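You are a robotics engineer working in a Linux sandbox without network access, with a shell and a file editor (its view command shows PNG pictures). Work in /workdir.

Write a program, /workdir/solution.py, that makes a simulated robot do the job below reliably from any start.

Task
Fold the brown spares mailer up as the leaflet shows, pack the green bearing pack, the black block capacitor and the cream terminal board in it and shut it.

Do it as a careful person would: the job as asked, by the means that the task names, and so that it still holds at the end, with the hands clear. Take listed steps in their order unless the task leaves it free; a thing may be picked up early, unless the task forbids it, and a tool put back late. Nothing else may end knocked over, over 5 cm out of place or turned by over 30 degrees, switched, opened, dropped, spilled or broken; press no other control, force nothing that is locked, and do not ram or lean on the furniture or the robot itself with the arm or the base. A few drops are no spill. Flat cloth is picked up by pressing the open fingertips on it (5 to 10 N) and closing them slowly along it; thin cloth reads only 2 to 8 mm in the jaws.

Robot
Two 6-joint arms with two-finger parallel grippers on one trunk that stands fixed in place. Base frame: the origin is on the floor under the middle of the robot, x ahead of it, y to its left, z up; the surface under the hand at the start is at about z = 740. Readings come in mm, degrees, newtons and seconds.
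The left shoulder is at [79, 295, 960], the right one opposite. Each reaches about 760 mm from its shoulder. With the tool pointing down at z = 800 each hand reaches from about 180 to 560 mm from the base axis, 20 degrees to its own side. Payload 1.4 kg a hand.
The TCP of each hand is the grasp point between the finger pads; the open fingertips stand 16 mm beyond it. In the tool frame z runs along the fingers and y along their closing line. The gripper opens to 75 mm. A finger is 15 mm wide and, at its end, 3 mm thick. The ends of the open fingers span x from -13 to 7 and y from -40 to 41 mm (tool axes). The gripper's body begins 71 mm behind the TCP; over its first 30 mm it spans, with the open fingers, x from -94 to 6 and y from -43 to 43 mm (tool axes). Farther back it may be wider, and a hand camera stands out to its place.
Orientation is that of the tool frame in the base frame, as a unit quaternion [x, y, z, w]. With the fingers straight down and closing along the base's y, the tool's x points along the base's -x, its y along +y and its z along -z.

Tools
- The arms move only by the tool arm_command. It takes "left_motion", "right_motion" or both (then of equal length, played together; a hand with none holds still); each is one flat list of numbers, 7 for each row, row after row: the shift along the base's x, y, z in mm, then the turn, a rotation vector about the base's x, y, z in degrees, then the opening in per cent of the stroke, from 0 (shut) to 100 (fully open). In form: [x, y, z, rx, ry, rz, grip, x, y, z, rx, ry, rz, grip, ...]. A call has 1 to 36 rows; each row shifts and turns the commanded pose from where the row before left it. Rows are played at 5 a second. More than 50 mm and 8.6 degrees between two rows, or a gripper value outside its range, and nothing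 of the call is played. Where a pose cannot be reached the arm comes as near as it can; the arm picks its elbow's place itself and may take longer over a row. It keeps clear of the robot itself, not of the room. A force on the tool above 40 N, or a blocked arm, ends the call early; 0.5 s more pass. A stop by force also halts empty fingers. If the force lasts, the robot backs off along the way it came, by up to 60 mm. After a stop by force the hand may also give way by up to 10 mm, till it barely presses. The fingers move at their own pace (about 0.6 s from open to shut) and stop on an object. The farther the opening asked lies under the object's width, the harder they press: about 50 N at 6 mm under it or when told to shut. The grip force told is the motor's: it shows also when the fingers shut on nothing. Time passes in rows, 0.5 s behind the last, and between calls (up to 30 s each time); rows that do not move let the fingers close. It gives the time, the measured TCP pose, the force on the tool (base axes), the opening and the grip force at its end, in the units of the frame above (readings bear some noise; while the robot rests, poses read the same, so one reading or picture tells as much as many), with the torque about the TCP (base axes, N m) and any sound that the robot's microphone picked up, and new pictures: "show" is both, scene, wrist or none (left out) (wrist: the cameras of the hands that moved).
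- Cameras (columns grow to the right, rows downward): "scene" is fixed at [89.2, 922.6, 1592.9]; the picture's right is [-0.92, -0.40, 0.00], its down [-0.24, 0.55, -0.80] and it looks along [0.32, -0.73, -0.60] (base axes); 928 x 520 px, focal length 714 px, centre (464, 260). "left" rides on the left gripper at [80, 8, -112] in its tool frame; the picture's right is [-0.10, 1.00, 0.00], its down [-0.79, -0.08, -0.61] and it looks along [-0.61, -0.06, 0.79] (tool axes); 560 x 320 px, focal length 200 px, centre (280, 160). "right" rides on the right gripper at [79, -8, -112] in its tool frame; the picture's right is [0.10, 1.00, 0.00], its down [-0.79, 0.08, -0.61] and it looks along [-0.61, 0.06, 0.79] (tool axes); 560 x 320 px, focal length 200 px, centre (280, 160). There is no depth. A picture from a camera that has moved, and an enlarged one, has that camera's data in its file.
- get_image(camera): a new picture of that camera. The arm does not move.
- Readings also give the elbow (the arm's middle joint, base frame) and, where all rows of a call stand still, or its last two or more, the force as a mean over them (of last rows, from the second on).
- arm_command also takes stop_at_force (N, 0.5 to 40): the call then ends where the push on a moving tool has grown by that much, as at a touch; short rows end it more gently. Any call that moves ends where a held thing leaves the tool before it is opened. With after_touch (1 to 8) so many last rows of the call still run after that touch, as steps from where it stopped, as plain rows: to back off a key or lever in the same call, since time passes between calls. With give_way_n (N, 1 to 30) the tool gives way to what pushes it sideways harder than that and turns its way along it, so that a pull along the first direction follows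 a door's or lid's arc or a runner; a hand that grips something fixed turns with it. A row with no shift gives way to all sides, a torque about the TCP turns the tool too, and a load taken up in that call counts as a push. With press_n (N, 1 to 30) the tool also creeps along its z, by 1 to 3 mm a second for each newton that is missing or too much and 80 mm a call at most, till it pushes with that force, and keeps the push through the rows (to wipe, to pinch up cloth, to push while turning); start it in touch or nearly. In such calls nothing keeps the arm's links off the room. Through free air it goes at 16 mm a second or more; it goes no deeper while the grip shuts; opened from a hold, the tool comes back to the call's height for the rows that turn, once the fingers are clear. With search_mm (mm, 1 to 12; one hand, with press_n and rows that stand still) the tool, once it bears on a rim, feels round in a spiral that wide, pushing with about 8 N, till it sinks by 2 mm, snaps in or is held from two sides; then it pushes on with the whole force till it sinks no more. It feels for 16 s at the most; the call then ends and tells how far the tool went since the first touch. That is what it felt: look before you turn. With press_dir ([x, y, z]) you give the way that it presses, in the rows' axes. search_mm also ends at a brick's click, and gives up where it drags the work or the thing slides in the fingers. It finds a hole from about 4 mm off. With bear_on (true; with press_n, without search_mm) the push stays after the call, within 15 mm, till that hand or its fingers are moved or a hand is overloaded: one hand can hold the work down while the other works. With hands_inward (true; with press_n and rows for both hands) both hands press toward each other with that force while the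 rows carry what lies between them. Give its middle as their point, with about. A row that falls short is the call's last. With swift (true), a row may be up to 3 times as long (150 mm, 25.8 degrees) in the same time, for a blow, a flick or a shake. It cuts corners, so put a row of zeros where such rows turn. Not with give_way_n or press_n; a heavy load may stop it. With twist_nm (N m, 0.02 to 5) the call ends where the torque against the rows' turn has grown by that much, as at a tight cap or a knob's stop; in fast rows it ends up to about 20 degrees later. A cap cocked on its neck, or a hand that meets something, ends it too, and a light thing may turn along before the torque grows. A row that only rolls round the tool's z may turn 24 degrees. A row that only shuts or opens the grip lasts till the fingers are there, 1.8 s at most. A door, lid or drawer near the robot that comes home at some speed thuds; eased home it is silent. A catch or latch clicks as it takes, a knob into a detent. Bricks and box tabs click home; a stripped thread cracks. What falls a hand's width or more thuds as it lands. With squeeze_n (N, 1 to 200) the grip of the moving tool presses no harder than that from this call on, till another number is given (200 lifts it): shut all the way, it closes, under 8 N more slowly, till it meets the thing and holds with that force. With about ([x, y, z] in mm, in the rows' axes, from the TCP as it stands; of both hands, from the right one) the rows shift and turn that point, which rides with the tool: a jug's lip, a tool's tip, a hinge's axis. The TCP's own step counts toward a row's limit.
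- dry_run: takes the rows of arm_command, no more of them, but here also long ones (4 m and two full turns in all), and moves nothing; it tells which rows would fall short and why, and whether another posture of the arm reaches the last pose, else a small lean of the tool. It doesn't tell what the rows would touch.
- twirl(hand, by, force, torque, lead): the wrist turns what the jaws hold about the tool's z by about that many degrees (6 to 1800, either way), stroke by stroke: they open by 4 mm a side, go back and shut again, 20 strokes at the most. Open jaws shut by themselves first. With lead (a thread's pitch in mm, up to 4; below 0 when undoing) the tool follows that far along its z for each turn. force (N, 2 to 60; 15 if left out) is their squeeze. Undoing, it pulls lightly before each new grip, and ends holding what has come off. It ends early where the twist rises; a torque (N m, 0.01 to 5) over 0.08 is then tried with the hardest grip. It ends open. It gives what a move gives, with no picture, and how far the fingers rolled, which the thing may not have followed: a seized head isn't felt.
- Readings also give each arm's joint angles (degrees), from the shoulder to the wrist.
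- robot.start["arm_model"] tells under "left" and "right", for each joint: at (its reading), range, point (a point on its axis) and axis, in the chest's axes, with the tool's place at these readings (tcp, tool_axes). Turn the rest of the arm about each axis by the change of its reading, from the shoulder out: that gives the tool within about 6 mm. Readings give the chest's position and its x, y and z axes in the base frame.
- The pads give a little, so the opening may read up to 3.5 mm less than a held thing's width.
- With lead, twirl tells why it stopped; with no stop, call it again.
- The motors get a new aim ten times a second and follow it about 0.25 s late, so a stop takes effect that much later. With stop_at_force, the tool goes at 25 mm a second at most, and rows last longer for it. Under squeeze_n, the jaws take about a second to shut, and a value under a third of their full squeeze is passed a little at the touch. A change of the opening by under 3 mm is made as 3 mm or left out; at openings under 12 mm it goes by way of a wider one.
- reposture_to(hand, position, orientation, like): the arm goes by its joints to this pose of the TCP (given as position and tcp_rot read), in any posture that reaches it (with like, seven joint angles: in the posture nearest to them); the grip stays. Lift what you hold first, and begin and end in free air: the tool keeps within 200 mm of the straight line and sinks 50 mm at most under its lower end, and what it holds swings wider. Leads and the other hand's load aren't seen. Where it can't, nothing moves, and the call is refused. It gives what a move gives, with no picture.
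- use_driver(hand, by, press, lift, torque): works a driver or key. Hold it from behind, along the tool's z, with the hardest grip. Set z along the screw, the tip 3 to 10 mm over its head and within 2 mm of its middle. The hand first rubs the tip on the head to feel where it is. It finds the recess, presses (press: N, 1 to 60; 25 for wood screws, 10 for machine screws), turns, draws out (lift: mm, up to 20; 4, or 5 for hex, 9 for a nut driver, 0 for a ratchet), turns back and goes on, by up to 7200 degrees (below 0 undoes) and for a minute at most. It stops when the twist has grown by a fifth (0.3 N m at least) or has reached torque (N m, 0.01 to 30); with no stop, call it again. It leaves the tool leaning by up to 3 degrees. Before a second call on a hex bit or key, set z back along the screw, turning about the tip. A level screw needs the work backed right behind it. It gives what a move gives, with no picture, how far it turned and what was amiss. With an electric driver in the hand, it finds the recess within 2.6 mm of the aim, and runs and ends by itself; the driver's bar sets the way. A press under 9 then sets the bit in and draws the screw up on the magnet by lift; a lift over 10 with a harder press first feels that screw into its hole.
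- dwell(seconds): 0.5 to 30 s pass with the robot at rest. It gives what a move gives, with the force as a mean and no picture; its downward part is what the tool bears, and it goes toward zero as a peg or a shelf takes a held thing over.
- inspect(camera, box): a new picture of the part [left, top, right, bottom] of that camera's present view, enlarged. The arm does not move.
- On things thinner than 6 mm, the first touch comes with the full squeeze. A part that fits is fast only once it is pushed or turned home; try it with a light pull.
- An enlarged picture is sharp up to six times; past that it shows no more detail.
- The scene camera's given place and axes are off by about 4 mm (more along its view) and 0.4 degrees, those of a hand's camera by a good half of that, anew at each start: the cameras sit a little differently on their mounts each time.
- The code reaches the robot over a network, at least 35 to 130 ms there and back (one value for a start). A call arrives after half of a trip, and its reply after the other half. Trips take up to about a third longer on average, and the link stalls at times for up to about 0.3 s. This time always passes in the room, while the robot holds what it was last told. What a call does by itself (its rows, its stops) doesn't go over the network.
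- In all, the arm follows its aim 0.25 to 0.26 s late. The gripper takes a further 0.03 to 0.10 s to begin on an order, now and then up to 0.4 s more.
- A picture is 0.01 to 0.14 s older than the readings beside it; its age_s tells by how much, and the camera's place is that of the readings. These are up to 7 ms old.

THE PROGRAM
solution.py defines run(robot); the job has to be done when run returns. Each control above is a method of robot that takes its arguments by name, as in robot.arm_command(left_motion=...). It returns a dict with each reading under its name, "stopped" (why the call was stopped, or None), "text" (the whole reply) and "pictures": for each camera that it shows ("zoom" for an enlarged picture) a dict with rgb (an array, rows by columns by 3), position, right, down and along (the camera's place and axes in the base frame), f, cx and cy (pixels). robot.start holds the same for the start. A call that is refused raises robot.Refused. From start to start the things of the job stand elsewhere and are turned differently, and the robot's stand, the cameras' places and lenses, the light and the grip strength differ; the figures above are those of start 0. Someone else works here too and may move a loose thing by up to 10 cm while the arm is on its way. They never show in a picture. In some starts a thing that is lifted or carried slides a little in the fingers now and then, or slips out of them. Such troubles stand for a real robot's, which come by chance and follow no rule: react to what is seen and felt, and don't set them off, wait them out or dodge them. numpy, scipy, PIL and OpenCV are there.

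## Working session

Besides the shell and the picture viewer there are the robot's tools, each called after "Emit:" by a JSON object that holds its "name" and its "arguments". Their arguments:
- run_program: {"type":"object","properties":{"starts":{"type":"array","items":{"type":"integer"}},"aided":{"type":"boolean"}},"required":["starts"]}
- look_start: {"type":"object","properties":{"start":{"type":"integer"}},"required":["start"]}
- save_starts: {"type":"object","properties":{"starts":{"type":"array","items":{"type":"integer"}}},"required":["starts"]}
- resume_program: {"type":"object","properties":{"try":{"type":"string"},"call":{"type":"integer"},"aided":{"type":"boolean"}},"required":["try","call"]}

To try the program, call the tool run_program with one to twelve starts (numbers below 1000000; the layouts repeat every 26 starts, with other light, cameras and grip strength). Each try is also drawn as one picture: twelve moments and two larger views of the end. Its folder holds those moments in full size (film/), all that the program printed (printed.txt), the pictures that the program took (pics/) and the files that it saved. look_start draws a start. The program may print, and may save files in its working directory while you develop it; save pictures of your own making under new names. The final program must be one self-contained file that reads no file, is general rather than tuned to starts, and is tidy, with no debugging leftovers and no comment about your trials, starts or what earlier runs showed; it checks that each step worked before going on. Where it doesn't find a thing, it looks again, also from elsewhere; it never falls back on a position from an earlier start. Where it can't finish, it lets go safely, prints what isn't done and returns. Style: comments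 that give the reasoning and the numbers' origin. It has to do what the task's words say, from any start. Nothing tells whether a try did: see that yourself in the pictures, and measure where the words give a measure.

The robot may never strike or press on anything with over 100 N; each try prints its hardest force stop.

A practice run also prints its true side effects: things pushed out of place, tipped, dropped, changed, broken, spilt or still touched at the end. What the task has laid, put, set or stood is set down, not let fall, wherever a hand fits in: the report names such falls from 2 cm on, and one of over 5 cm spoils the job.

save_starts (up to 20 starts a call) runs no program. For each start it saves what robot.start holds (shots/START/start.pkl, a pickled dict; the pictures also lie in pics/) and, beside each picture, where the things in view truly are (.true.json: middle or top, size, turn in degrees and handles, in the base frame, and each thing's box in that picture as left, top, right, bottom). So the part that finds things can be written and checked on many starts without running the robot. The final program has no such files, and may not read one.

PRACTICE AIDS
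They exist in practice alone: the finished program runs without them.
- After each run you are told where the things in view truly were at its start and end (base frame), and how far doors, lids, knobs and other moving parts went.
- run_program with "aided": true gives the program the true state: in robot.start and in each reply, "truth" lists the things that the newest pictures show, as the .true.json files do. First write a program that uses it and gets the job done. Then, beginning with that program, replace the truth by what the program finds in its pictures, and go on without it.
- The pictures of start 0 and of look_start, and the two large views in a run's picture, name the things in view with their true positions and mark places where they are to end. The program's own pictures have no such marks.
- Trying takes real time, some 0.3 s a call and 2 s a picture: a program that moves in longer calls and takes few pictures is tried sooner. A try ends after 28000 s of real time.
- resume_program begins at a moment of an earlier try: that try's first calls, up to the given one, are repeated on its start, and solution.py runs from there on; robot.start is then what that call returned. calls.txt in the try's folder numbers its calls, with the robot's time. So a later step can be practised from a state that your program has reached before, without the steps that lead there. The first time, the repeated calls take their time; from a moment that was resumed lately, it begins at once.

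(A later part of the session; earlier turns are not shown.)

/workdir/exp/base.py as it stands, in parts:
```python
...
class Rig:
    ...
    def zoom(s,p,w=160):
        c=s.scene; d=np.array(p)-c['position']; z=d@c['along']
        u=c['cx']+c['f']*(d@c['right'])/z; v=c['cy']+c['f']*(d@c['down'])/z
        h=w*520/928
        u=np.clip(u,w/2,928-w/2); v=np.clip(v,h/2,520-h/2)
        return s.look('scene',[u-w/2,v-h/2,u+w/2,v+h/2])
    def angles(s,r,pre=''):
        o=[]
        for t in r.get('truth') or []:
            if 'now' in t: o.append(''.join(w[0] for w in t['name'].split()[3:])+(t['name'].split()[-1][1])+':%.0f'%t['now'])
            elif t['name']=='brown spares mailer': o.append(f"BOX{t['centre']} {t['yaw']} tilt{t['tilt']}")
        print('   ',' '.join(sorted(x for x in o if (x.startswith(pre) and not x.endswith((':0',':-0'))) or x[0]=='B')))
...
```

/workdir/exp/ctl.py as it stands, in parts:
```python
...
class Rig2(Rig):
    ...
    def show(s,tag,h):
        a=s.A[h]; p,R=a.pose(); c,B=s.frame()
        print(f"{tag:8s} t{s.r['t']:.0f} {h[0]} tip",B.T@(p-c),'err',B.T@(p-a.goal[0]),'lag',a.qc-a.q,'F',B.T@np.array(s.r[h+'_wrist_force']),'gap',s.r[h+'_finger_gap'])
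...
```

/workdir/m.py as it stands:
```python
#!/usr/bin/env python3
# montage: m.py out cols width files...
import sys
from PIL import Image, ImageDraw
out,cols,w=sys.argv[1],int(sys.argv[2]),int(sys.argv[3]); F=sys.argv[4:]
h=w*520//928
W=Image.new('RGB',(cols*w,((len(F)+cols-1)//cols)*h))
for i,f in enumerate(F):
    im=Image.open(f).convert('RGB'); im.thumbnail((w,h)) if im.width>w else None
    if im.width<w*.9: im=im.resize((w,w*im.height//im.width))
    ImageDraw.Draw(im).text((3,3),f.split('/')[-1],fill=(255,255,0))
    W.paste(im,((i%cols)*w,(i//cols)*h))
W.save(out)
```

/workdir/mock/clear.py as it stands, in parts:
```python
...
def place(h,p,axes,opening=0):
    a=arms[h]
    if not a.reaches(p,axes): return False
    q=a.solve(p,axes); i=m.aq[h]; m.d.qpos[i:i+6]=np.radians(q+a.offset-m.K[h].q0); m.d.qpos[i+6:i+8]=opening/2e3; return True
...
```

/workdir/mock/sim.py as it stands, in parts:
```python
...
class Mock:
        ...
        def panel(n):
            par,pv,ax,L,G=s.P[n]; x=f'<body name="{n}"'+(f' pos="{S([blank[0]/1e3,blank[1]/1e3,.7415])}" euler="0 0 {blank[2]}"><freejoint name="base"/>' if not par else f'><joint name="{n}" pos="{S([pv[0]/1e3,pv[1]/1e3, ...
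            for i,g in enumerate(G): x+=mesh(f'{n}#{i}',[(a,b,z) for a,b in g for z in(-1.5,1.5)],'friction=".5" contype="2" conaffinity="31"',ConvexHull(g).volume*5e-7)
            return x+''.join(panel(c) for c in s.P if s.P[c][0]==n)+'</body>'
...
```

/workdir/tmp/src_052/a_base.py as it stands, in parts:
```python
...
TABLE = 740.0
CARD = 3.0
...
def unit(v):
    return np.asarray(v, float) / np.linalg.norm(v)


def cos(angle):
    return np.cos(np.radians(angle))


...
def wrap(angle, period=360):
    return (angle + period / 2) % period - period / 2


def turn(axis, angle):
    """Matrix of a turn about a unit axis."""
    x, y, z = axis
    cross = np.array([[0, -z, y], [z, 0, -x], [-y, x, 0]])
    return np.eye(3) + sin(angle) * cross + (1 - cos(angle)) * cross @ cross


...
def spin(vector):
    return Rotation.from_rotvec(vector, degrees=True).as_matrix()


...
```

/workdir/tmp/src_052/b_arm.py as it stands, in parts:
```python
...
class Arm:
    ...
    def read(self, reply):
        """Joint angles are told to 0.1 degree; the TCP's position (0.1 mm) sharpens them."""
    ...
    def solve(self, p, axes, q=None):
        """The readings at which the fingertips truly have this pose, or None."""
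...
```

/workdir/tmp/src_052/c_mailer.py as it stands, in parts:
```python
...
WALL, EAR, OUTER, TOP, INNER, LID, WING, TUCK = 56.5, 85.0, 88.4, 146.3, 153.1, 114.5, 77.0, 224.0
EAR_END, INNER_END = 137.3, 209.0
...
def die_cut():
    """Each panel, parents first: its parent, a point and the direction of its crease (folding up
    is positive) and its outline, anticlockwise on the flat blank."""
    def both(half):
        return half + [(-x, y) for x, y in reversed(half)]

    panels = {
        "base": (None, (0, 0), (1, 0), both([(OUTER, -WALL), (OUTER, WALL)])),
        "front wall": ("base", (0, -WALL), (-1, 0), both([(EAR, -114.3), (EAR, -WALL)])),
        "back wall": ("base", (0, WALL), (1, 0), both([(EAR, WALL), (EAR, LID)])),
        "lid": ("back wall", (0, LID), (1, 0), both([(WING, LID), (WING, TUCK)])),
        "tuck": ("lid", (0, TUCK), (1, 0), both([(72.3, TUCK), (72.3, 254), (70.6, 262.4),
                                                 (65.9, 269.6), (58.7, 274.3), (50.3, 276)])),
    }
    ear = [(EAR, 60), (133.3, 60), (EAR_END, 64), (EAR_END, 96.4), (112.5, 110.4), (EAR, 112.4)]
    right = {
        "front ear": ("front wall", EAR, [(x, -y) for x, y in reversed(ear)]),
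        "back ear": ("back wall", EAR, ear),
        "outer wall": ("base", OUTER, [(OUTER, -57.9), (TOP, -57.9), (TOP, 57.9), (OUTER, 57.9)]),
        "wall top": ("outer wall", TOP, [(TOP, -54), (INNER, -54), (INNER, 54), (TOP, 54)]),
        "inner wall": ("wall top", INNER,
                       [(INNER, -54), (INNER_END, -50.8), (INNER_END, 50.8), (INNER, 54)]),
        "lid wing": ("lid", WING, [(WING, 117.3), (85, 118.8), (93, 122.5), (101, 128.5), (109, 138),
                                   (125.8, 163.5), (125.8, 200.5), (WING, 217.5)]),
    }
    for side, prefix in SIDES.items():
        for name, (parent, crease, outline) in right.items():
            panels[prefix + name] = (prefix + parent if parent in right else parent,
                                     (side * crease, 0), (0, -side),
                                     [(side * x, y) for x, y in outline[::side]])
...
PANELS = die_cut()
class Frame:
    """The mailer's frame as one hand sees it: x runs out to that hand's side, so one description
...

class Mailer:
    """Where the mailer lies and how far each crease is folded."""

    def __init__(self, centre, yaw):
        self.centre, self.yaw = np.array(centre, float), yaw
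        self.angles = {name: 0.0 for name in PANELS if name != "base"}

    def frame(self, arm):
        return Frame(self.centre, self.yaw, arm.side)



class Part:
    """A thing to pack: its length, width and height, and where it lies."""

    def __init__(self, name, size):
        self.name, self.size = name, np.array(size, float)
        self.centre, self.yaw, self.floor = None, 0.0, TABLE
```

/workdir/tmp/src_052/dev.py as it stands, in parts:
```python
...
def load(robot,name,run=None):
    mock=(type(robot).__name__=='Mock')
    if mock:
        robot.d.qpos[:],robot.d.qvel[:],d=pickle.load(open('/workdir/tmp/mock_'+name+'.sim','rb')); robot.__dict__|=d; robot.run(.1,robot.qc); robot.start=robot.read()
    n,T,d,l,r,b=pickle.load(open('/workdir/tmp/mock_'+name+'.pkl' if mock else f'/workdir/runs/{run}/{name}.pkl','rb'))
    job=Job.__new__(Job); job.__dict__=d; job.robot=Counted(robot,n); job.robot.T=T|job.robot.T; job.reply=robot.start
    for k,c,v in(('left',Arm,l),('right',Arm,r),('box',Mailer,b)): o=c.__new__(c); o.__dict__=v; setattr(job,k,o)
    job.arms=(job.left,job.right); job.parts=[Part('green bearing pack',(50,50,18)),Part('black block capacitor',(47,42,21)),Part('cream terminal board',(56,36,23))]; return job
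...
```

```bash
cd /workdir; cat > tmp/c1.py <<'E'
exec(open('src/a_base.py').read()+open('src/b_arm.py').read()+open('src/c_mailer.py').read())
import pickle,json,glob
np.set_printoptions(precision=2,suppress=True,linewidth=200)
def truth(n):
    T={}
    for f in glob.glob(f'shots/{n}/pics/*.true.json'):
        for t in json.load(open(f))['things']: T[t['name']]=t
    return T
for n in range(26):
    s=pickle.load(open(f'shots/{n}/start.pkl','rb')); out=[]
    for cam in ('left','right'):
        p=s['pictures'][cam]; R=Rotation.from_quat(s[cam+'_tcp_rot']).as_matrix()
        if n<4: print(cam,R.T@(p['position']-s[cam+'_position']),R.T@p['along'],R.T@p['right'])
    for cam in ('left','right','scene'):
        f=cv2.GaussianBlur(s['pictures'][cam]['rgb'].astype('f4'),(0,0),1.5)+4
        a=np.log(f[...,0]/f[...,1]); b=np.log(f[...,1]/f[...,2]); l=f.mean(2)
        H,W=l.shape; reg=np.zeros((H,W),bool)
        if cam=='scene': reg[150:450,250:700]=1
        else: reg[:200,130:430]=1
        tab=reg&(a<-.25); card=reg&(a+b>.35)&(a>0.02)&(b>.1)
        st=lambda m:np.array([np.median(a[m]),np.median(b[m]),np.median(l[m])/100])
        g=np.zeros((H,W),bool); g[270:300,200:360]=1
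        out.append(f'{cam[0]} card{st(card)} tab{st(tab)}'+(f' grip{st(g)}' if cam!='scene' else ''))
    print(n,' | '.join(out))
E
python3 tmp/c1.py
```

```text
left [  78.59    7.83 -111.73] [-0.61 -0.06  0.79] [-0.1  1.   0. ]
right [  79.39   -7.16 -112.38] [-0.61  0.06  0.79] [0.1 1.  0. ]
0 l card[0.24 0.3  1.21] tab[-0.27  0.13  0.65] grip[0.07 0.03 0.66] | r card[0.22 0.29 1.19] tab[-0.28  0.11  0.77] grip[0.06 0.02 0.56] | s card[0.21 0.28 1.01] tab[-0.28  0.11  0.59]
left [  79.4     8.28 -111.62] [-0.61 -0.06  0.79] [-0.1  1.  -0. ]
right [  80.23   -8.06 -112.35] [-0.61  0.06  0.79] [ 0.1  1.  -0. ]
1 l card[0.21 0.26 1.07] tab[-0.29  0.09  0.62] grip[ 0.04 -0.01  0.43] | r card[0.21 0.25 1.06] tab[-0.29  0.07  0.66] grip[ 0.04 -0.02  0.56] | s card[0.21 0.26 1.02] tab[-0.29  0.09  0.58]
left [  79.77    8.7  -111.9 ] [-0.61 -0.06  0.79] [-0.1  1.  -0. ]
right [  80.16   -8.04 -112.35] [-0.61  0.06  0.79] [ 0.1  1.  -0. ]
2 l card[0.2  0.27 1.09] tab[-0.3   0.1   0.54] grip[ 0.03 -0.01  0.52] | r card[0.33 0.36 1.13] tab[nan nan nan] grip[0.17 0.09 0.54] | s card[0.21 0.27 1.01] tab[-0.3   0.1   0.54]
left [  79.65    7.51 -111.69] [-0.61 -0.06  0.79] [-0.1  1.   0. ]
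right [  79.08   -8.06 -112.1 ] [-0.61  0.06  0.79] [ 0.1  1.  -0. ]
3 l card[0.2  0.24 0.88] tab[-0.29  0.06  0.59] grip[ 0.03 -0.04  0.56] | r card[0.18 0.22 0.71] tab[-0.34  0.03  0.61] grip[ 0.   -0.08  0.58] | s card[0.27 0.27 0.67] tab[-0.27  0.08  0.53]
4 l card[0.22 0.27 0.97] tab[-0.32  0.09  0.53] grip[ 0.04 -0.02  0.48] | r card[0.27 0.28 1.18] tab[-0.25  0.11  0.69] grip[ 0.09 -0.    0.66] | s card[0.24 0.26 1.1 ] tab[-0.28  0.09  0.6 ]
5 l card[0.17 0.26 1.15] tab[-0.32  0.09  0.64] grip[0.02 0.02 0.46] | r card[0.21 0.26 1.32] tab[-0.27  0.09  0.78] grip[ 0.04 -0.01  0.63] | s card[0.21 0.27 1.01] tab[-0.28  0.11  0.57]
6 l card[0.26 0.32 0.93] tab[-0.28  0.19  0.58] grip[0.1  0.09 0.56] | r card[0.26 0.3  0.91] tab[-0.27  0.13  0.56] grip[0.1  0.03 0.58] | s card[0.29 0.32 0.95] tab[-0.26  0.15  0.52]
7 l card[0.18 0.23 1.  ] tab[-0.32  0.05  0.66] grip[-0.   -0.06  0.63] | r card[0.16 0.21 0.9 ] tab[-0.33  0.02  0.48] grip[-0.03 -0.09  0.61] | s card[0.16 0.28 0.87] tab[-0.42  0.03  0.55]
8 l card[0.19 0.23 1.2 ] tab[-0.33  0.06  0.69] grip[ 0.03 -0.02  0.45] | r card[0.25 0.25 1.1 ] tab[-0.27  0.09  0.64] grip[ 0.09 -0.01  0.55] | s card[0.21 0.25 1.07] tab[-0.31  0.07  0.59]
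9 l card[0.18 0.28 1.09] tab[-0.3   0.1   0.64] grip[0.02 0.01 0.51] | r card[0.2  0.24 1.26] tab[-0.29  0.06  0.78] grip[ 0.03 -0.05  0.62] | s card[0.31 0.3  1.04] tab[-0.25  0.16  0.47]
10 l card[0.13 0.22 1.16] tab[-0.4   0.04  0.63] grip[-0.05 -0.06  0.54] | r card[0.19 0.24 1.35] tab[-0.3   0.06  0.77] grip[ 0.03 -0.03  0.63] | s card[0.28 0.28 1.05] tab[-0.26  0.11  0.58]
11 l card[0.18 0.22 0.95] tab[-0.34  0.05  0.51] grip[ 0.02 -0.03  0.39] | r card[0.18 0.19 0.92] tab[-0.32  0.01  0.61] grip[ 0.01 -0.08  0.49] | s card[0.18 0.26 0.74] tab[-0.34 -0.    0.52]
12 l card[0.2  0.25 1.3 ] tab[-0.32  0.08  0.73] grip[ 0.03 -0.02  0.66] | r card[0.18 0.23 1.02] tab[-0.32  0.05  0.62] grip[ 0.01 -0.05  0.53] | s card[0.19 0.26 1.05] tab[-0.3   0.08  0.56]
13 l card[0.26 0.32 0.94] tab[-0.28  0.15  0.66] grip[0.09 0.05 0.62] | r card[0.26 0.34 1.07] tab[-0.27  0.17  0.73] grip[0.1  0.07 0.69] | s card[0.22 0.28 0.96] tab[-0.29  0.11  0.56]
14 l card[0.14 0.7  0.97] tab[-0.32  0.05  0.57] grip[-0.02 -0.04  0.47] | r card[0.16 0.22 1.08] tab[-0.34  0.04  0.71] grip[-0.02 -0.06  0.52] | s card[0.18 0.24 1.02] tab[-0.28  0.06  0.6 ]
15 l card[0.19 0.24 1.2 ] tab[-0.31  0.07  0.67] grip[0.04 0.   0.48] | r card[0.17 0.24 1.27] tab[-0.3   0.07  0.75] grip[ 0.01 -0.02  0.56] | s card[0.2  0.26 1.04] tab[-0.29  0.08  0.6 ]
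16 l card[0.18 0.32 0.94] tab[-0.32  0.14  0.6 ] grip[0.   0.05 0.54] | r card[0.23 0.33 0.92] tab[-0.29  0.15  0.61] grip[0.06 0.05 0.54] | s card[0.22 0.31 0.89] tab[-0.31  0.13  0.55]
17 l card[0.17 0.27 1.01] tab[-0.37  0.1   0.53] grip[-0.   -0.    0.55] | r card[0.16 0.24 1.05] tab[-0.36  0.07  0.59] grip[-0.01 -0.03  0.7 ] | s card[0.24 0.3  0.94] tab[-0.28  0.12  0.55]
18 l card[0.21 0.24 1.12] tab[-0.29  0.08  0.67] grip[ 0.06 -0.02  0.63] | r card[0.22 0.27 1.12] tab[-0.28  0.09  0.66] grip[0.07 0.01 0.59] | s card[0.27 0.3  1.13] tab[-0.26  0.12  0.64]
19 l card[0.23 0.29 0.89] tab[-0.29  0.11  0.51] grip[ 0.06 -0.    0.51] | r card[0.18 0.26 0.94] tab[-0.3   0.08  0.48] grip[-0.   -0.04  0.63] | s card[0.2  0.27 0.89] tab[-0.3   0.09  0.52]
20 l card[0.19 0.28 1.13] tab[-0.31  0.1   0.61] grip[0.01 0.   0.42] | r card[0.17 0.26 1.05] tab[-0.3   0.08  0.65] grip[-0.01 -0.02  0.51] | s card[0.16 0.27 1.01] tab[-0.35  0.09  0.57]
21 l card[0.19 0.28 1.14] tab[-0.31  0.1   0.6 ] grip[0.05 0.04 0.47] | r card[0.19 0.29 1.01] tab[-0.3   0.12  0.53] grip[0.05 0.04 0.53] | s card[0.17 0.23 1.15] tab[-0.33  0.05  0.62]
22 l card[0.23 0.31 0.98] tab[-0.3   0.13  0.69] grip[0.08 0.05 0.61] | r card[0.24 0.31 1.05] tab[-0.27  0.14  0.79] grip[0.09 0.05 0.75] | s card[0.23 0.3  1.1 ] tab[-0.3   0.13  0.63]
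23 l card[0.27 0.3  1.24] tab[-0.27  0.14  0.64] grip[0.11 0.04 0.57] | r card[0.21 0.26 1.  ] tab[-0.28  0.09  0.65] grip[ 0.05 -0.02  0.64] | s card[0.21 0.26 0.94] tab[-0.3   0.09  0.48]
24 l card[0.17 0.33 1.  ] tab[-0.33  0.08  0.57] grip[ 0.01 -0.02  0.53] | r card[0.22 0.28 0.98] tab[-0.29  0.1   0.61] grip[0.05 0.   0.56] | s card[0.25 0.31 1.  ] tab[-0.26  0.14  0.57]
25 l card[0.17 0.19 1.01] tab[-0.35  0.01  0.55] grip[-0.01 -0.09  0.46] | r card[0.17 0.19 1.04] tab[-0.33  0.01  0.62] grip[-0.   -0.09  0.44] | s card[0.19 0.23 0.97] tab[-0.32  0.06  0.53]
numpy/_core/fromnumeric.py:3860: RuntimeWarning: Mean of empty slice.
  return _methods._mean(a, axis=axis, dtype=dtype,
numpy/_core/_methods.py:144: RuntimeWarning: invalid value encountered in divide
  ret = ret.dtype.type(ret / rcount)
```

```bash
cd /workdir; ls runs/043*/pics/*zoom.png runs/051*/pics/*.png | tr '\n' ' '; ./m.py tmp/m.png 2 928 $(ls runs/043*/pics/*zoom.png | tail -2) $(ls runs/051*/pics/*zoom.png | tail -1) $(ls runs/047*/pics/*zoom.png | tail -1)
```

```text
runs/043_start18/pics/053_zoom.png runs/043_start18/pics/066_zoom.png runs/043_start18/pics/072_zoom.png runs/043_start18/pics/075_zoom.png runs/043_start18/pics/078_zoom.png runs/043_start18/pics/088_zoom.png runs/043_start18/pics/092_zoom.png runs/043_start18/pics/095_zoom.png runs/043_start18/pics/097_zoom.png runs/043_start18/pics/102_zoom.png runs/043_start18/pics/107_zoom.png runs/043_start18/pics/118_zoom.png runs/043_start18/pics/120_zoom.png runs/043_start18/pics/123_zoom.png runs/043_start18/pics/128_zoom.png runs/043_start18/pics/135_zoom.png runs/043_start18/pics/146_zoom.png runs/043_start18/pics/148_zoom.png runs/043_start18/pics/152_zoom.png runs/043_start18/pics/161_zoom.png runs/043_start18/pics/166_zoom.png runs/043_start18/pics/182_zoom.png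 runs/043_start18/pics/192_zoom.png runs/043_start18/pics/197_zoom.png runs/043_start18/pics/213_zoom.png runs/051_start18/pics/276_zoom.png runs/051_start18/pics/277_zoom.png runs/051_start18/pics/283_left.png runs/051_start18/pics/287_right.png runs/051_start18/pics/291_right.png runs/051_start18/pics/292_zoom.png runs/051_start18/pics/294_zoom.png runs/051_start18/pics/299_right.png runs/051_start18/pics/302_left.png runs/051_start18/pics/306_left.png runs/051_start18/pics/307_zoom.png runs/051_start18/pics/309_zoom.png runs/051_start18/pics/310_zoom.png runs/051_start18/pics/313_left.png runs/051_start18/pics/314_scene.png runs/051_start18/pics/316_left.png runs/051_start18/pics/317_scene.png runs/051_start18/pics/319_left.png runs/051_start18/pics/320_scene.png runs/051_start18/pics/323_zoom.png runs/051_start18/pics/325_zoom.png runs/051_start18/pics/328_left.png runs/051_start18/pics/329_scene.png runs/051_start18/pics/331_left.png runs/051_start18/pics/332_scene.png runs/051_start18/pics/334_right.png runs/051_start18/pics/335_scene.png runs/051_start18/pics/337_right.png runs/051_start18/pics/338_scene.png runs/051_start18/pics/340_right.png runs/051_start18/pics/341_scene.png runs/051_start18/pics/344_zoom.png runs/051_start18/pics/346_zoom.png 
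```

View /workdir/tmp/m.png

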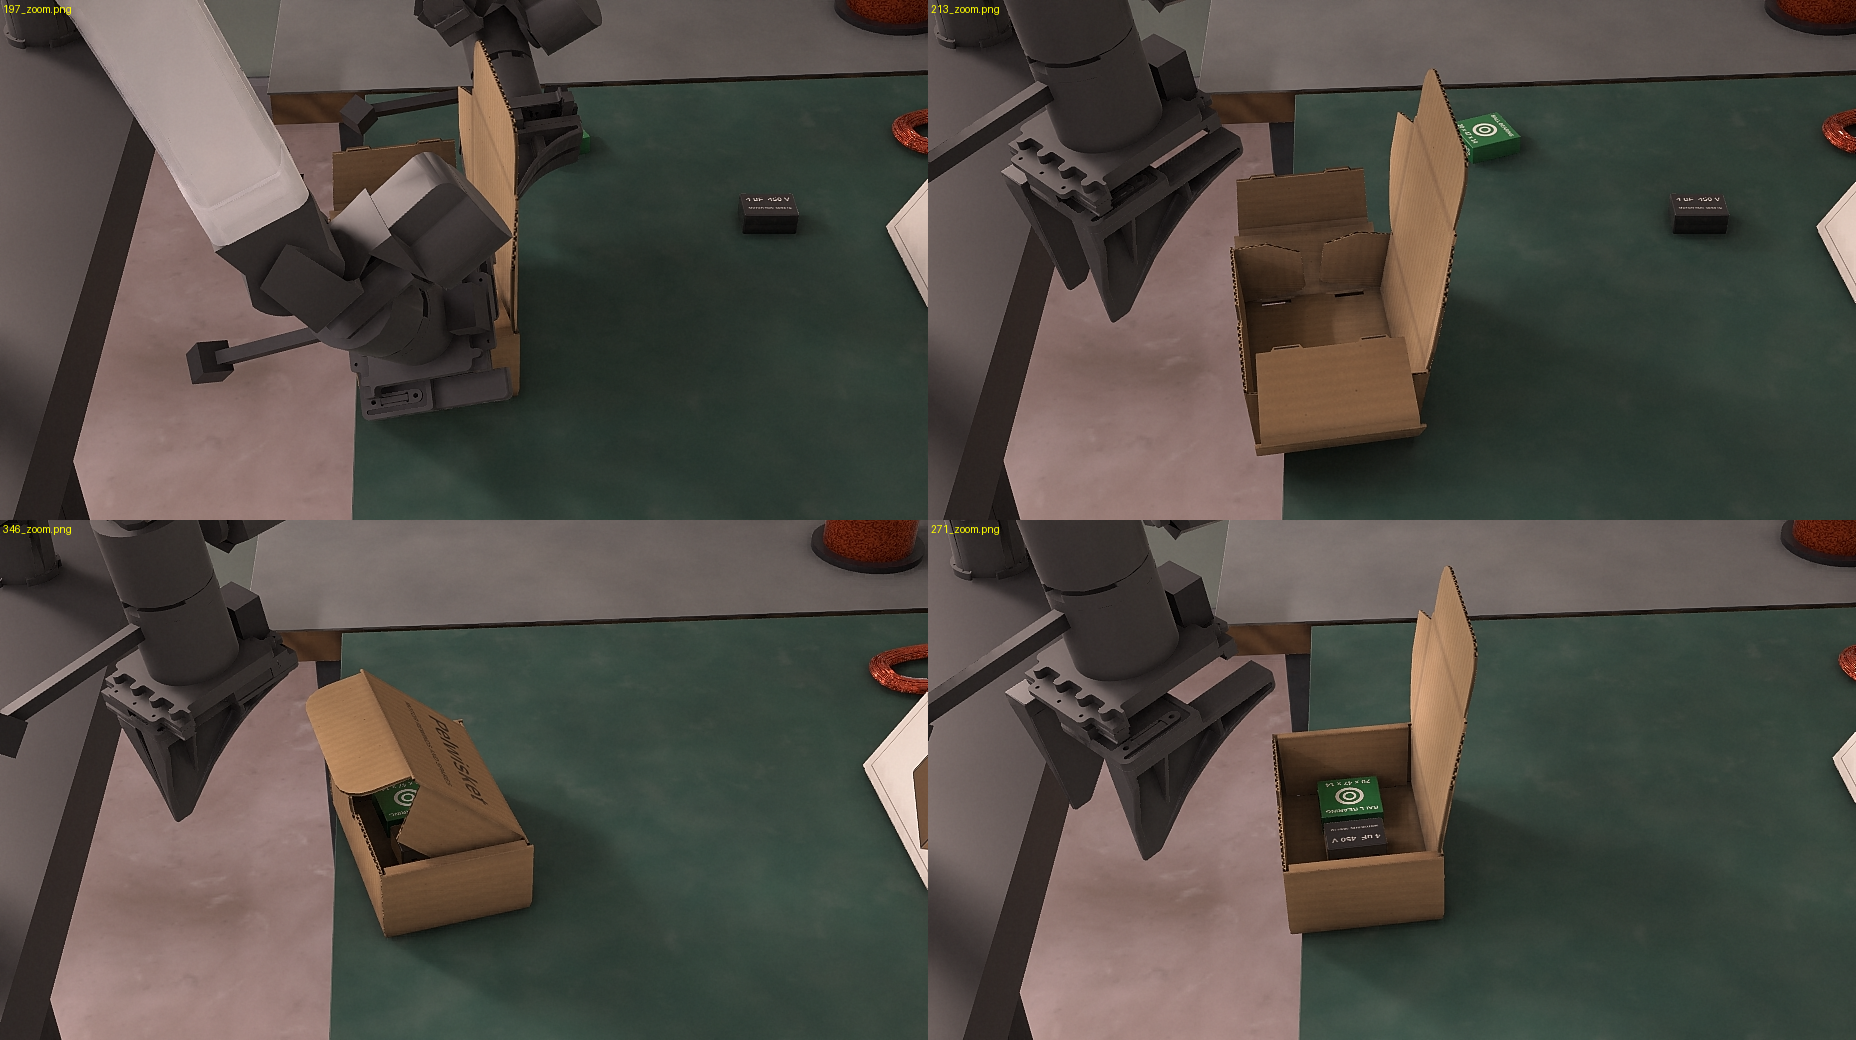

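```bash
cd /workdir; python3 -c "
import cv2,glob,numpy as np
a=cv2.imread('runs/043_start18/pics/213_zoom.png')[50:470,280:560]
b=cv2.imread('runs/051_start18/pics/346_zoom.png')[80:500,280:560]
f=sorted(glob.glob('runs/03[45]*/pics/*zoom.png'))[1]; print(f)
c=cv2.imread(f)[50:470,300:580]
cv2.imwrite('tmp/m.png',cv2.resize(np.hstack([a,b,c]),None,fx=2.2,fy=2.2,interpolation=cv2.INTER_CUBIC))"
```

```text
runs/034_start18/pics/037_zoom.png
```

View /workdir/tmp/m.png

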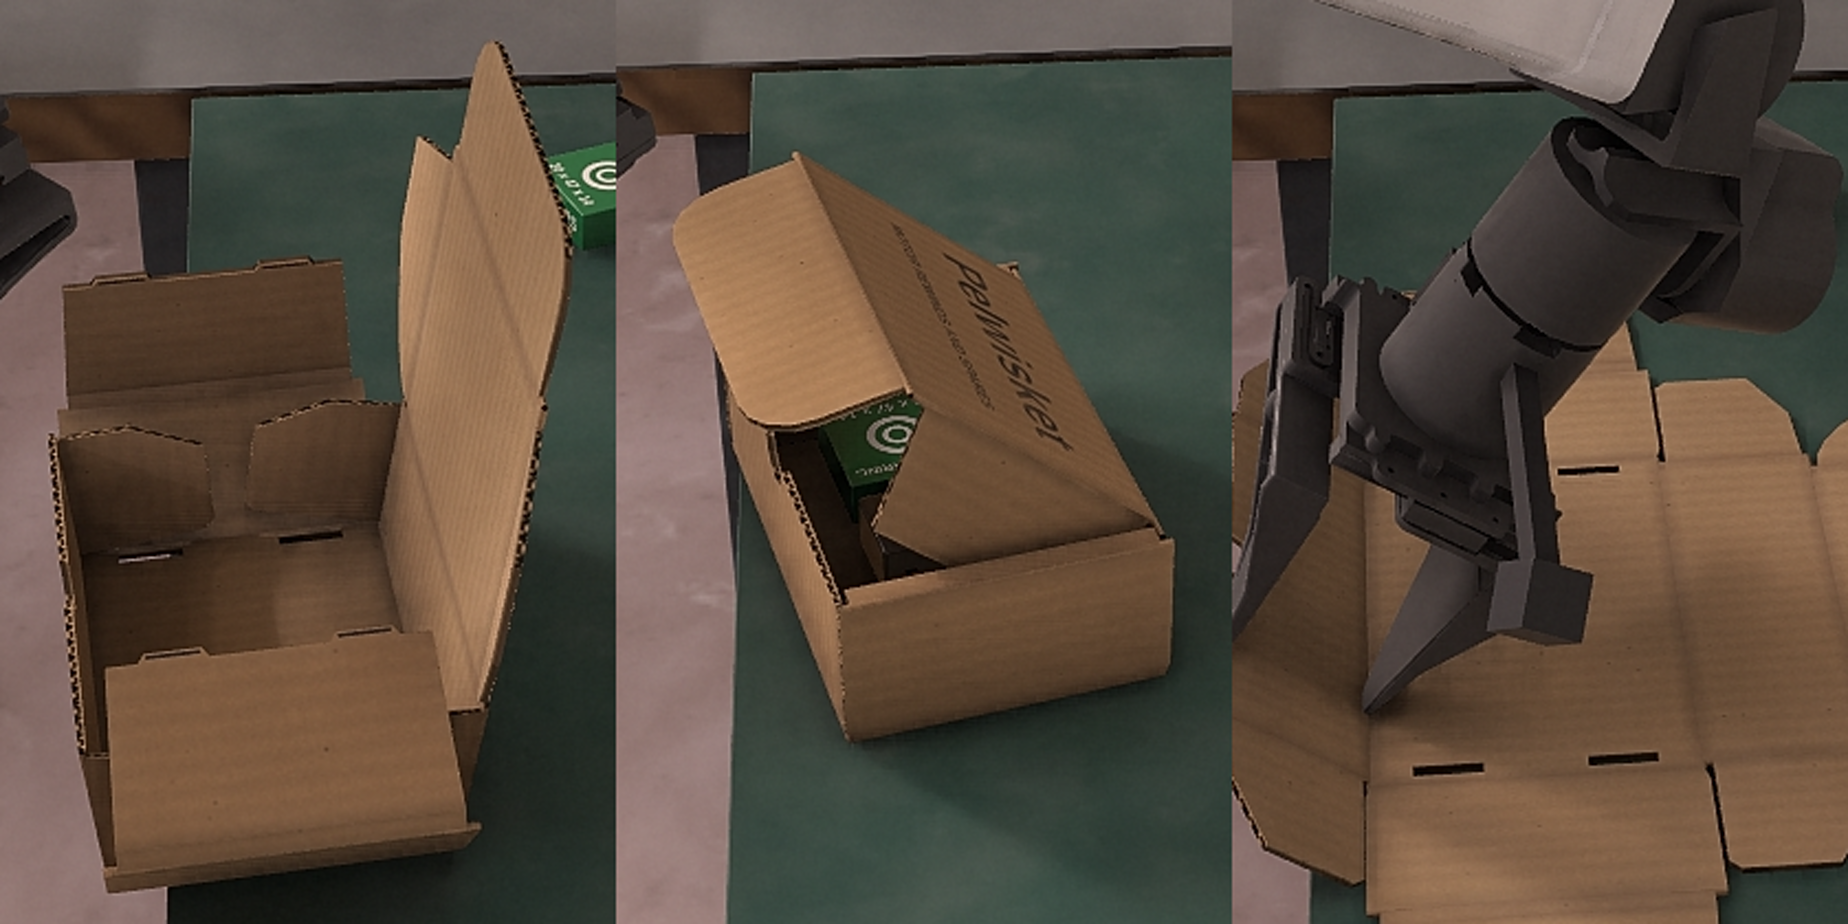

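```bash
cd /workdir
python3 - <<'E'
s=open('src/c_mailer.py').read()
s=s.replace('''both([(EAR, -114.3), (EAR, -WALL)])),''','''
                       both([(0, -103.8), (7.4, -106.9), (10.5, -114.3), (EAR, -114.3), (EAR, -WALL)])),''').replace("(-1, 0), \n","(-1, 0),\n")
s=s.replace('''[(INNER, -54), (INNER_END, -50.8), (INNER_END, 50.8), (INNER, 54)]),''','''[(INNER, -54), (INNER_END, -50.8), (INNER_END, 50.8), (INNER, 54)]),''')
a=s.index('class Mailer:')
s=s[:a]+'''class Mailer:
    """Where the mailer lies and how far each crease is folded."""

    def __init__(self, centre, yaw):
        self.centre, self.yaw = np.array(centre, float), yaw
        self.angles = dict.fromkeys(PANELS, 0.0)

    def frame(self, arm):
        return Frame(self.centre, self.yaw, arm.side)

    def placed(self):
        """Axes and origins that carry each panel from the flat die-cut to where it is."""
        poses = {None: (turn(Z, self.yaw), np.array([*self.centre, TABLE + CARD / 2]))}
        for name, (parent, point, axis, _) in PANELS.items():
            axes, origin = poses[parent]
            folded = axes @ turn(axis, self.angles[name])
            poses[name] = folded, origin + (axes - folded) @ point
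        return [np.array(column) for column in zip(*list(poses.values())[1:])]


class Part:
    """A thing to pack: its length, width and height, and where it lies."""

    def __init__(self, name, size):
        self.name, self.size = name, np.array(size, float)
        self.centre, self.yaw, self.floor = None, 0.0, TABLE
'''
open('src/c_mailer.py','w').write(s)
E
cat > src/d_sight.py <<'E'

# --------------------------------------------------------------------------------------- seeing

# Hues as (log red/green, log green/blue), less the table's, which takes out a camera's cast.
CARD_HUE = np.array([0.51, 0.17])


class View:
    """A picture, and the place and axes (right, down, along) of the camera that took it."""

    def __init__(self, picture, position=None, axes=None):
        self.position = np.array(picture["position"] if position is None else position, float)
        self.axes = camera_axes(picture) if axes is None else axes
        self.f, self.middle = picture["f"], np.array([picture["cx"], picture["cy"]])
        self.rgb = cv2.GaussianBlur(picture["rgb"].astype(np.float32), (0, 0), 0.7) + 4
        self.size = np.array(self.rgb.shape[1::-1])
        self.light = self.rgb.mean(2)
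        self.tint = self.rgb @ np.float32([1.25, -0.5, -0.5])
        self.hue = -np.diff(np.log(cv2.GaussianBlur(self.rgb, (0, 0), 1)), axis=2)
        green = self.hue[self.hue[..., 0] < -0.15]
        self.hue -= np.median(green, axis=0) if len(green) > 500 else (-0.3, 0.09)
        self.card = self.like(CARD_HUE, (0.2, 0.17))
        self.table = self.like((0, 0), (0.2, 0.2))

    def like(self, hue, spread):
        """From 1 for pixels of that hue to 0 for those farther from it than the spread."""
        distance = np.linalg.norm((self.hue - np.float32(hue)) / np.float32(spread), axis=2)
        return np.clip(3 - 3 * distance, 0, 1)

    def local(self, points):
        return (points - self.position) @ self.axes

    def project(self, points):
        local = self.local(points)
        return self.middle + self.f * local[..., :2] / np.maximum(local[..., 2:], 1)

    def rays(self, pixels):
        flat = (pixels - self.middle) / self.f
        return flat @ self.axes[:, :2].T + self.axes[:, 2]

    def read(self, image, pixels):
        """The image's values between its pixels, and 0 outside it."""
        return cv2.remap(image, np.float32(np.atleast_2d(pixels.T).T - 0.5).reshape(len(pixels), -1, 2),
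                         None, cv2.INTER_LINEAR).reshape(pixels.shape[:-1] + image.shape[2:])


def camera_axes(picture):
    given = np.column_stack([picture["right"], picture["down"], picture["along"]])
    return Rotation.from_matrix(given).as_matrix()


def table_grid(step, xs=(100, 800), ys=(-560, 600), z=TABLE):
    """Points on a level plane: rows go with x and columns with y."""
    x, y = np.meshgrid(np.arange(*xs, step), np.arange(*ys, step), indexing="ij")
    return np.dstack([x, y, np.full(x.shape, z)])


NAMES = list(PANELS)
PIVOTS, CREASES = (np.array([panel[i] for panel in PANELS.values()]) for i in (1, 2))


def lineage(name):
    return [name] + lineage(PANELS[name][0]) if name else []


def die_cut_samples():
    """A map of the flat die-cut, a pixel to the mm, that holds each panel's number plus one, and
    points every 6 mm round each panel with their outline's direction and their panel's number."""
    sheet, points = np.zeros((600, 600), np.uint8), []
    for number, (*_, outline) in enumerate(PANELS.values()):
        cv2.fillPoly(sheet, [np.int32(np.round(16 * (outline[:, :2] + 299.5)))], number + 1, shift=4)
        for a, b in zip(outline, np.roll(outline, -1, 0)):
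            count = int(np.linalg.norm(b - a) / 6)
            points += [(*(a + (b - a) * (i + 0.5) / count), *unit(b - a), number) for i in range(count)]
    points = np.array(points)
    tabs = (np.abs(points[:, 0]) == INNER_END) & (np.abs(np.abs(points[:, 1]) - 30) < 13)
    return sheet, points[~tabs, :3], points[~tabs, 3:6], points[~tabs, 6].astype(int)


SHEET, RIM_POINTS, RIM_WAYS, RIM_PANELS = die_cut_samples()
MOVED_BY = np.array([[crease in lineage(name) for crease in NAMES] for name in NAMES])


def depths(axes, origins, view, pixels):
    """For each panel and pixel, the depth at which the pixel's ray meets it, or infinity."""
    eye = np.einsum("pij,pi->pj", axes, view.position - origins)[:, None]
    rays = view.rays(pixels) @ axes
    depth = -eye[..., 2] / np.where(rays[..., 2] == 0, 1e-9, rays[..., 2])
    cell = np.clip(eye[..., :2] + depth[..., None] * rays[..., :2] + 300, 0, 599).astype(int)
    met = SHEET[cell[..., 1], cell[..., 0]] == np.arange(1, len(NAMES) + 1)[:, None]
    return np.where(met & (depth > 0), depth, np.inf)


class Edges:
    """The edges of the mailer that a view should show. Cut edges of the card are dark, so what
    shows is the outline of the face that is turned to the camera."""

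    def __init__(self, box, view):
        axes, origins = box.placed()
        facing = np.sign(((view.position - origins) * axes[:, :, 2]).sum(1))
        normals = axes[:, :, 2] * facing[:, None]
        own = RIM_PANELS
        points = np.einsum("pij,pj->pi", axes[own], RIM_POINTS) + origins[own] + normals[own] * CARD / 2
        pixels, depth = view.project(points), view.local(points)[:, 2]
        way = view.project(points + np.einsum("pij,pj->pi", axes[own], RIM_WAYS)) - pixels
        length = np.linalg.norm(way, axis=1) + 1e-9
        outward = way[:, ::-1] * [-1, 1] * (facing[own] / length)[:, None]
        scale = view.f / np.maximum(depth, 1)
        before = depths(axes, origins, view, pixels - outward * scale[:, None])
        beyond = depths(axes, origins, view, pixels + outward * 4 * scale[:, None])
        before[own, np.arange(len(own))] = np.inf
        free = np.isinf(beyond.min(0))
        flush = (((normals[beyond.argmin(0)] * normals[own]).sum(1) > cos(25))
                 & (np.abs(beyond.min(0) - depth) < 12))
        shown = ((before.min(0) > depth) & ~flush & (depth > 40) & (length > 0.3 * scale)
                 & (np.abs(pixels - view.size / 2) < view.size / 2 - 4).all(1))
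        self.view, self.panels, self.points = view, own[shown], points[shown]
        self.pixels, self.outward, self.free = pixels[shown], outward[shown], free[shown]
        self.scale = scale[shown]

    def evidence(self, reach):
        """Offsets across each edge, in pixels, and how much the picture there looks like it, from
        0 to 1. Against the table the tint drops by a quarter of the brightness or more; against
        other card only the shade changes."""
        step = max(0.5, reach / 12)
        lag = int(np.ceil(1.2 / step))
        offsets = np.arange(-int(reach / step) - 2 * lag, int(reach / step) + 2 * lag + 1) * step
        pixels = self.pixels[:, None] + self.outward[:, None] * offsets[:, None]
        tint, light, card = (self.view.read(image, pixels)
                             for image in (self.view.tint, self.view.light, self.view.card))
        inner, outer = slice(lag, -3 * lag), slice(3 * lag, -lag)
        level = np.maximum(light[:, inner], light[:, outer]) + 8
        strength = (tint[:, inner] - tint[:, outer]) / level * (light[:, outer] > 1)
        shade = np.abs(light[:, inner] - light[:, outer]) / level * card[:, 4 * lag:]
        strength = np.where(self.free[:, None], strength, np.maximum(strength, 1.2 * shade))
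        return offsets[2 * lag:-2 * lag], np.clip(strength, 0, 1) * card[:, :-4 * lag] ** 0.3

    def matches(self, reach):
        """The offset at which each edge shows, and whether it does."""
        offsets, strength = self.evidence(reach)
        best = np.argmax(strength * np.exp(-0.5 * (offsets / reach) ** 2), axis=1)
        best, each = np.clip(best, 1, len(offsets) - 2), np.arange(len(strength))
        a, b, c = (strength[each, best + i] for i in (-1, 0, 1))
        peak = np.clip(0.5 * (a - c) / np.minimum(a - 2 * b + c, -1e-6), -1, 1)
        return offsets[best] + peak * (offsets[1] - offsets[0]), b > 0.08


def fit(box, views, place, creases, cameras, reaches=(12, 8, 6, 4, 3, 2, 2)):
    """Move the model and the cameras till the model's edges lie on those in the pictures.

    `place` (mm, degrees), `creases` (degrees, by name) and `cameras` (mm, degrees) say how far each
    may be expected to move. Edges are sought within the `reaches`, in mm. The result is the share
    of each view's edges that were found, and the covariance of all that was fitted.
    """
    slack = np.r_[place[0], place[0], place[1], [creases.get(name, 1e-3) for name in NAMES],
                  np.tile(np.repeat(cameras, 3), len(views))]
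    moved, first = np.zeros(len(slack)), 3 + len(NAMES)
    for reach in reaches:
        axes, origins = box.placed()
        pivots = np.einsum("pij,pj->pi", axes, PIVOTS) + origins
        lines = np.einsum("pij,pj->pi", axes, CREASES)
        rows, misses, widths, shares = [], [], [], []
        for number, view in enumerate(views):
            edges = Edges(box, view)
            if not len(edges.points):
                shares.append(0)
                continue
            pixels = max(1.5, reach * np.median(edges.scale))
            offset, found = edges.matches(pixels)
            local = view.local(edges.points)
            slope = np.c_[edges.outward, -(edges.outward * local[:, :2]).sum(1) / local[:, 2]]
            world = slope @ view.axes.T
            row = np.zeros((len(local), len(slack)))
            row[:, :2] = world[:, :2]
            row[:, 2] = np.radians(np.cross(edges.points - origins[0], world)[:, 2])
            row[:, 3:first] = MOVED_BY[edges.panels] * np.radians(
                (np.cross(lines, edges.points[:, None] - pivots) * world[:, None]).sum(2))
            row[:, first + 6 * number:][:, :6] = np.c_[-slope, np.radians(np.cross(slope, local))]
            rows.append(row[found])
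            misses.append((offset / edges.scale)[found])
            widths.append((0.4 * pixels / edges.scale)[found])
            shares.append((found & (np.abs(offset) < 0.6 * pixels))[edges.free].sum())
        if not rows:
            return shares, np.diag(slack ** 2)
        rows, misses, widths = np.vstack(rows), np.concatenate(misses), np.concatenate(widths)
        step = np.zeros(len(slack))
        for _ in range(4):
            # Neighbouring points err alike, so each counts as if twice as uncertain.
            weights = 1 / (2 * widths) ** 2 / (1 + ((misses - rows @ step) / widths) ** 2) ** 2
            normal = (rows.T * weights) @ rows + np.diag(slack ** -2.0)
            step = np.linalg.solve(normal, (rows.T * weights) @ misses - moved / slack ** 2)
        moved += step
        box.centre, box.yaw = box.centre + step[:2], box.yaw + step[2]
        box.angles = {name: box.angles[name] + change for name, change in zip(NAMES, step[3:])}
        for view, change in zip(views, step[first:].reshape(-1, 6)):
            view.position = view.position + view.axes @ change[:3]
            view.axes = view.axes @ spin(change[3:])
    return shares, np.linalg.inv(normal)


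def flat_candidates(views, count=3):
    """The likeliest places of the flat blank: card where it would lie, table all round it."""
    step = 6
    grid = table_grid(step, (-50, 950), (-620, 620), TABLE + CARD)
    evidence = sum(view.read(view.card - view.table, view.project(grid)) for view in views)
    inside = cv2.resize(np.float32(SHEET > 0), None, fx=1 / step, fy=1 / step, interpolation=cv2.INTER_AREA)
    template = 2 * inside - cv2.dilate(inside, np.ones((7, 7)))
    middle, found = (len(inside) - 1) / 2, []
    for yaw in range(0, 360, 4):
        turned = cv2.warpAffine(template, cv2.getRotationMatrix2D((middle, middle), -yaw, 1), template.shape)
        _, score, _, (column, row) = cv2.minMaxLoc(cv2.matchTemplate(evidence, turned.T.copy(), cv2.TM_CCORR))
        found.append((score, yaw, grid[row, column, :2] + middle * step))
    best = []
    for _, yaw, centre in sorted(found, key=lambda candidate: -candidate[0]):
        if all(abs(wrap(yaw - box.yaw)) > 20 for box in best):
            best.append(Mailer(centre, wrap(yaw)))
    return best[:count]
E
cat > tmp/pre.py <<'E'
import glob,pickle,json,time,sys,copy,os
exec(''.join(open(f).read() for f in sorted(glob.glob('/workdir/src/[a-z]_*.py'))))
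np.set_printoptions(precision=2,suppress=True,linewidth=220)
def truth(n):
    T={}
    for f in glob.glob(f'/workdir/shots/{n}/pics/*.true.json'):
        for t in json.load(open(f))['things']: T[t['name']]=t
    return T
def draw(box,view,reach=2,k=1):
    im=cv2.resize(np.uint8(255*(np.clip(view.rgb[...,::-1],0,255)/255)**.8),None,fx=k,fy=k); e=Edges(box,view)
    if len(e.points):
        px=max(1.5,reach*np.median(e.scale)); o,f=e.matches(px)
        for p,ok,fr in zip(e.pixels,f&(abs(o)<.6*px),e.free): cv2.circle(im,tuple(int(v) for v in p*k),1,((0,255,0) if fr else (255,255,0)) if ok else ((0,0,255) if fr else (255,0,255)),-1)
    return im
def sheet(ims,cols,w=None,out='/workdir/tmp/m.png'):
    w=w or 1860//cols; ims=[cv2.resize(i,(w,w*9//16),interpolation=cv2.INTER_AREA) for i in ims]; ims+=[ims[0]*0]*(-len(ims)%cols)
    cv2.imwrite(out,np.vstack([np.hstack(ims[i:i+cols]) for i in range(0,len(ims),cols)]))
E
cat > tmp/c2.py <<'E'
exec(open('/workdir/tmp/pre.py').read())
ims=[]
for n in range(26):
    s=pickle.load(open(f'shots/{n}/start.pkl','rb')); t=truth(n)['brown spares mailer']; out=[]
    for cam in ('left','right','scene'):
        t0=time.time(); v=View(s['pictures'][cam]); R=[]
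        for b in flat_candidates([v]):
            w=copy.copy(v); sh,cov=fit(b,[w],(1e-3,1e-3),{},(30,5),(30,22,16,12,8,6,4,3,2,2)); R.append((sh[0],b,w))
        sh,b,w=max(R,key=lambda r:r[0])
        out.append(f"{cam[0]} {[int(r[0]) for r in R]} d{np.r_[b.centre-t['centre'][:2],wrap(b.yaw-t['yaw'])].round().astype(int)} {time.time()-t0:.1f}s"); ims.append(draw(b,w))
    print(n,' | '.join(out))
sheet(ims[:12],3)
E
OMP_NUM_THREADS=1 timeout 500 python3 tmp/c2.py
```

```text
0 l [205, 27, 35] d[-22   5  -2] 0.7s | r [194, 25, 28] d[-16 -13   2] 0.6s | s [194, 29, 17] d[-4 11 -2] 0.7s
1 l [175, 33, 21] d[  8 -20  -2] 0.6s | r [168, 19, 30] d[  8 -14  -2] 0.6s | s [213, 27, 14] d[-4 -2  2] 0.7s
2 l [190, 20, 28] d[-18 -17  -2] 0.6s | r [183, 22, 20] d[-6  1  2] 0.6s | s [203, 23, 18] d[ 0 -5 -2] 0.7s
3 l [66, 16, 14] d[ 49 -64  -6] 0.6s | r [142, 33, 26] d[ 1 -4  2] 0.6s | s [184, 28, 29] d[ 1 -4  2] 0.7s
4 l [186, 31, 35] d[-18 -13  -5] 0.6s | r [173, 34, 29] d[-18  23   7] 0.6s | s [191, 30, 37] d[-6 -1 -1] 0.7s
5 l [183, 116, 31] d[ 9 17  0] 0.6s | r [180, 30, 27] d[ -9 -19  -4] 0.6s | s [187, 29, 16] d[-15  -1   0] 0.7s
6 l [162, 36, 30] d[30  7  5] 0.6s | r [172, 24, 21] d[-30  19   1] 0.6s | s [217, 20, 20] d[-6  1  1] 0.7s
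7 l [178, 31, 19] d[ 17 -10   0] 0.6s | r [37, 48, 156] d[-1 32 -8] 0.6s | s [208, 27, 22] d[-1 14  0] 0.6s
8 l [174, 23, 23] d[14 -1 -1] 0.5s | r [184, 116, 23] d[-4 -7 -1] 0.5s | s [200, 22, 32] d[-4 17 -1] 0.6s
9 l [184, 22, 26] d[-2 15 -2] 0.5s | r [182, 20, 36] d[ 4  3 -2] 0.5s | s [167, 22, 18] d[ 4  3 -2] 0.5s
10 l [178, 33, 20] d[-14  -2  -1] 0.5s | r [168, 33, 31] d[-8 -2  3] 0.5s | s [195, 22, 28] d[-2 -2 -1] 0.6s
11 l [155, 38, 33] d[22 -1  7] 0.6s | r [144, 35, 25] d[-8 23  3] 0.6s | s [156, 21, 27] d[ 4 -1 -1] 0.5s
12 l [154, 29, 28] d[-8 24 -1] 0.4s | r [151, 36, 27] d[10 12 -1] 0.4s | s [193, 21, 18] d[-8  0 -1] 0.6s
13 l [190, 31, 31] d[ 1 10 -2] 0.6s | r [176, 31, 29] d[ -5 -20  -2] 0.4s | s [203, 20, 26] d[-5 -2  2] 0.4s
14 l [137, 18, 18] d[-5 39  1] 0.4s | r [185, 37, 118] d[-5 -3  1] 0.4s | s [229, 20, 19] d[ 7 -3  1] 0.5s
15 l [160, 19, 16] d[-10   2  -1] 0.5s | r [137, 32, 31] d[-10  14   3] 0.6s | s [160, 29, 21] d[ 2  2 -1] 0.7s
16 l [188, 35, 24] d[-13   9  -1] 0.6s | r [196, 22, 20] d[-13 -27  -1] 0.6s | s [201, 32, 36] d[ 11 -21  -1] 0.7s
17 l [193, 45, 34] d[-48  21  -3] 0.6s | r [138, 32, 35] d[-6 15  5] 0.6s | s [220, 18, 21] d[0 3 1] 0.6s
18 l [153, 46, 32] d[ 18 -23   3] 0.5s | r [174, 32, 23] d[12 13 -1] 0.6s | s [230, 21, 22] d[ 0  1 -1] 0.7s
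19 l [164, 22, 26] d[ 1 11  5] 0.6s | r [183, 36, 39] d[-11  -1   1] 0.6s | s [227, 23, 26] d[  7 -13   1] 0.6s
20 l [161, 17, 18] d[-14 -13   2] 0.6s | r [178, 35, 33] d[  4  11 -10] 0.6s | s [199, 25, 23] d[ 4 -1 -2] 0.7s
21 l [189, 24, 28] d[  4 -19  -2] 0.7s | r [178, 28, 22] d[-2 -1  2] 0.6s | s [181, 20, 20] d[-8 17 -2] 0.7s
22 l [184, 26, 105] d[8 9 2] 0.6s | r [153, 27, 30] d[ 8 27 -2] 0.6s | s [202, 23, 30] d[ 8 -9  2] 0.7s
23 l [175, 16, 17] d[-10   9  -4] 0.6s | r [203, 22, 20] d[ 2 -3  0] 0.6s | s [187, 37, 20] d[8 3 0] 0.7s
24 l [120, 28, 19] d[-6 20  1] 0.6s | r [136, 26, 28] d[0 8 1] 0.6s | s [176, 20, 17] d[6 2 1] 0.7s
25 l [164, 28, 31] d[ -7 -12  -5] 0.6s | r [154, 39, 28] d[ 5 -6  3] 0.6s | s [170, 20, 23] d[-1  6 -1] 0.6s
```

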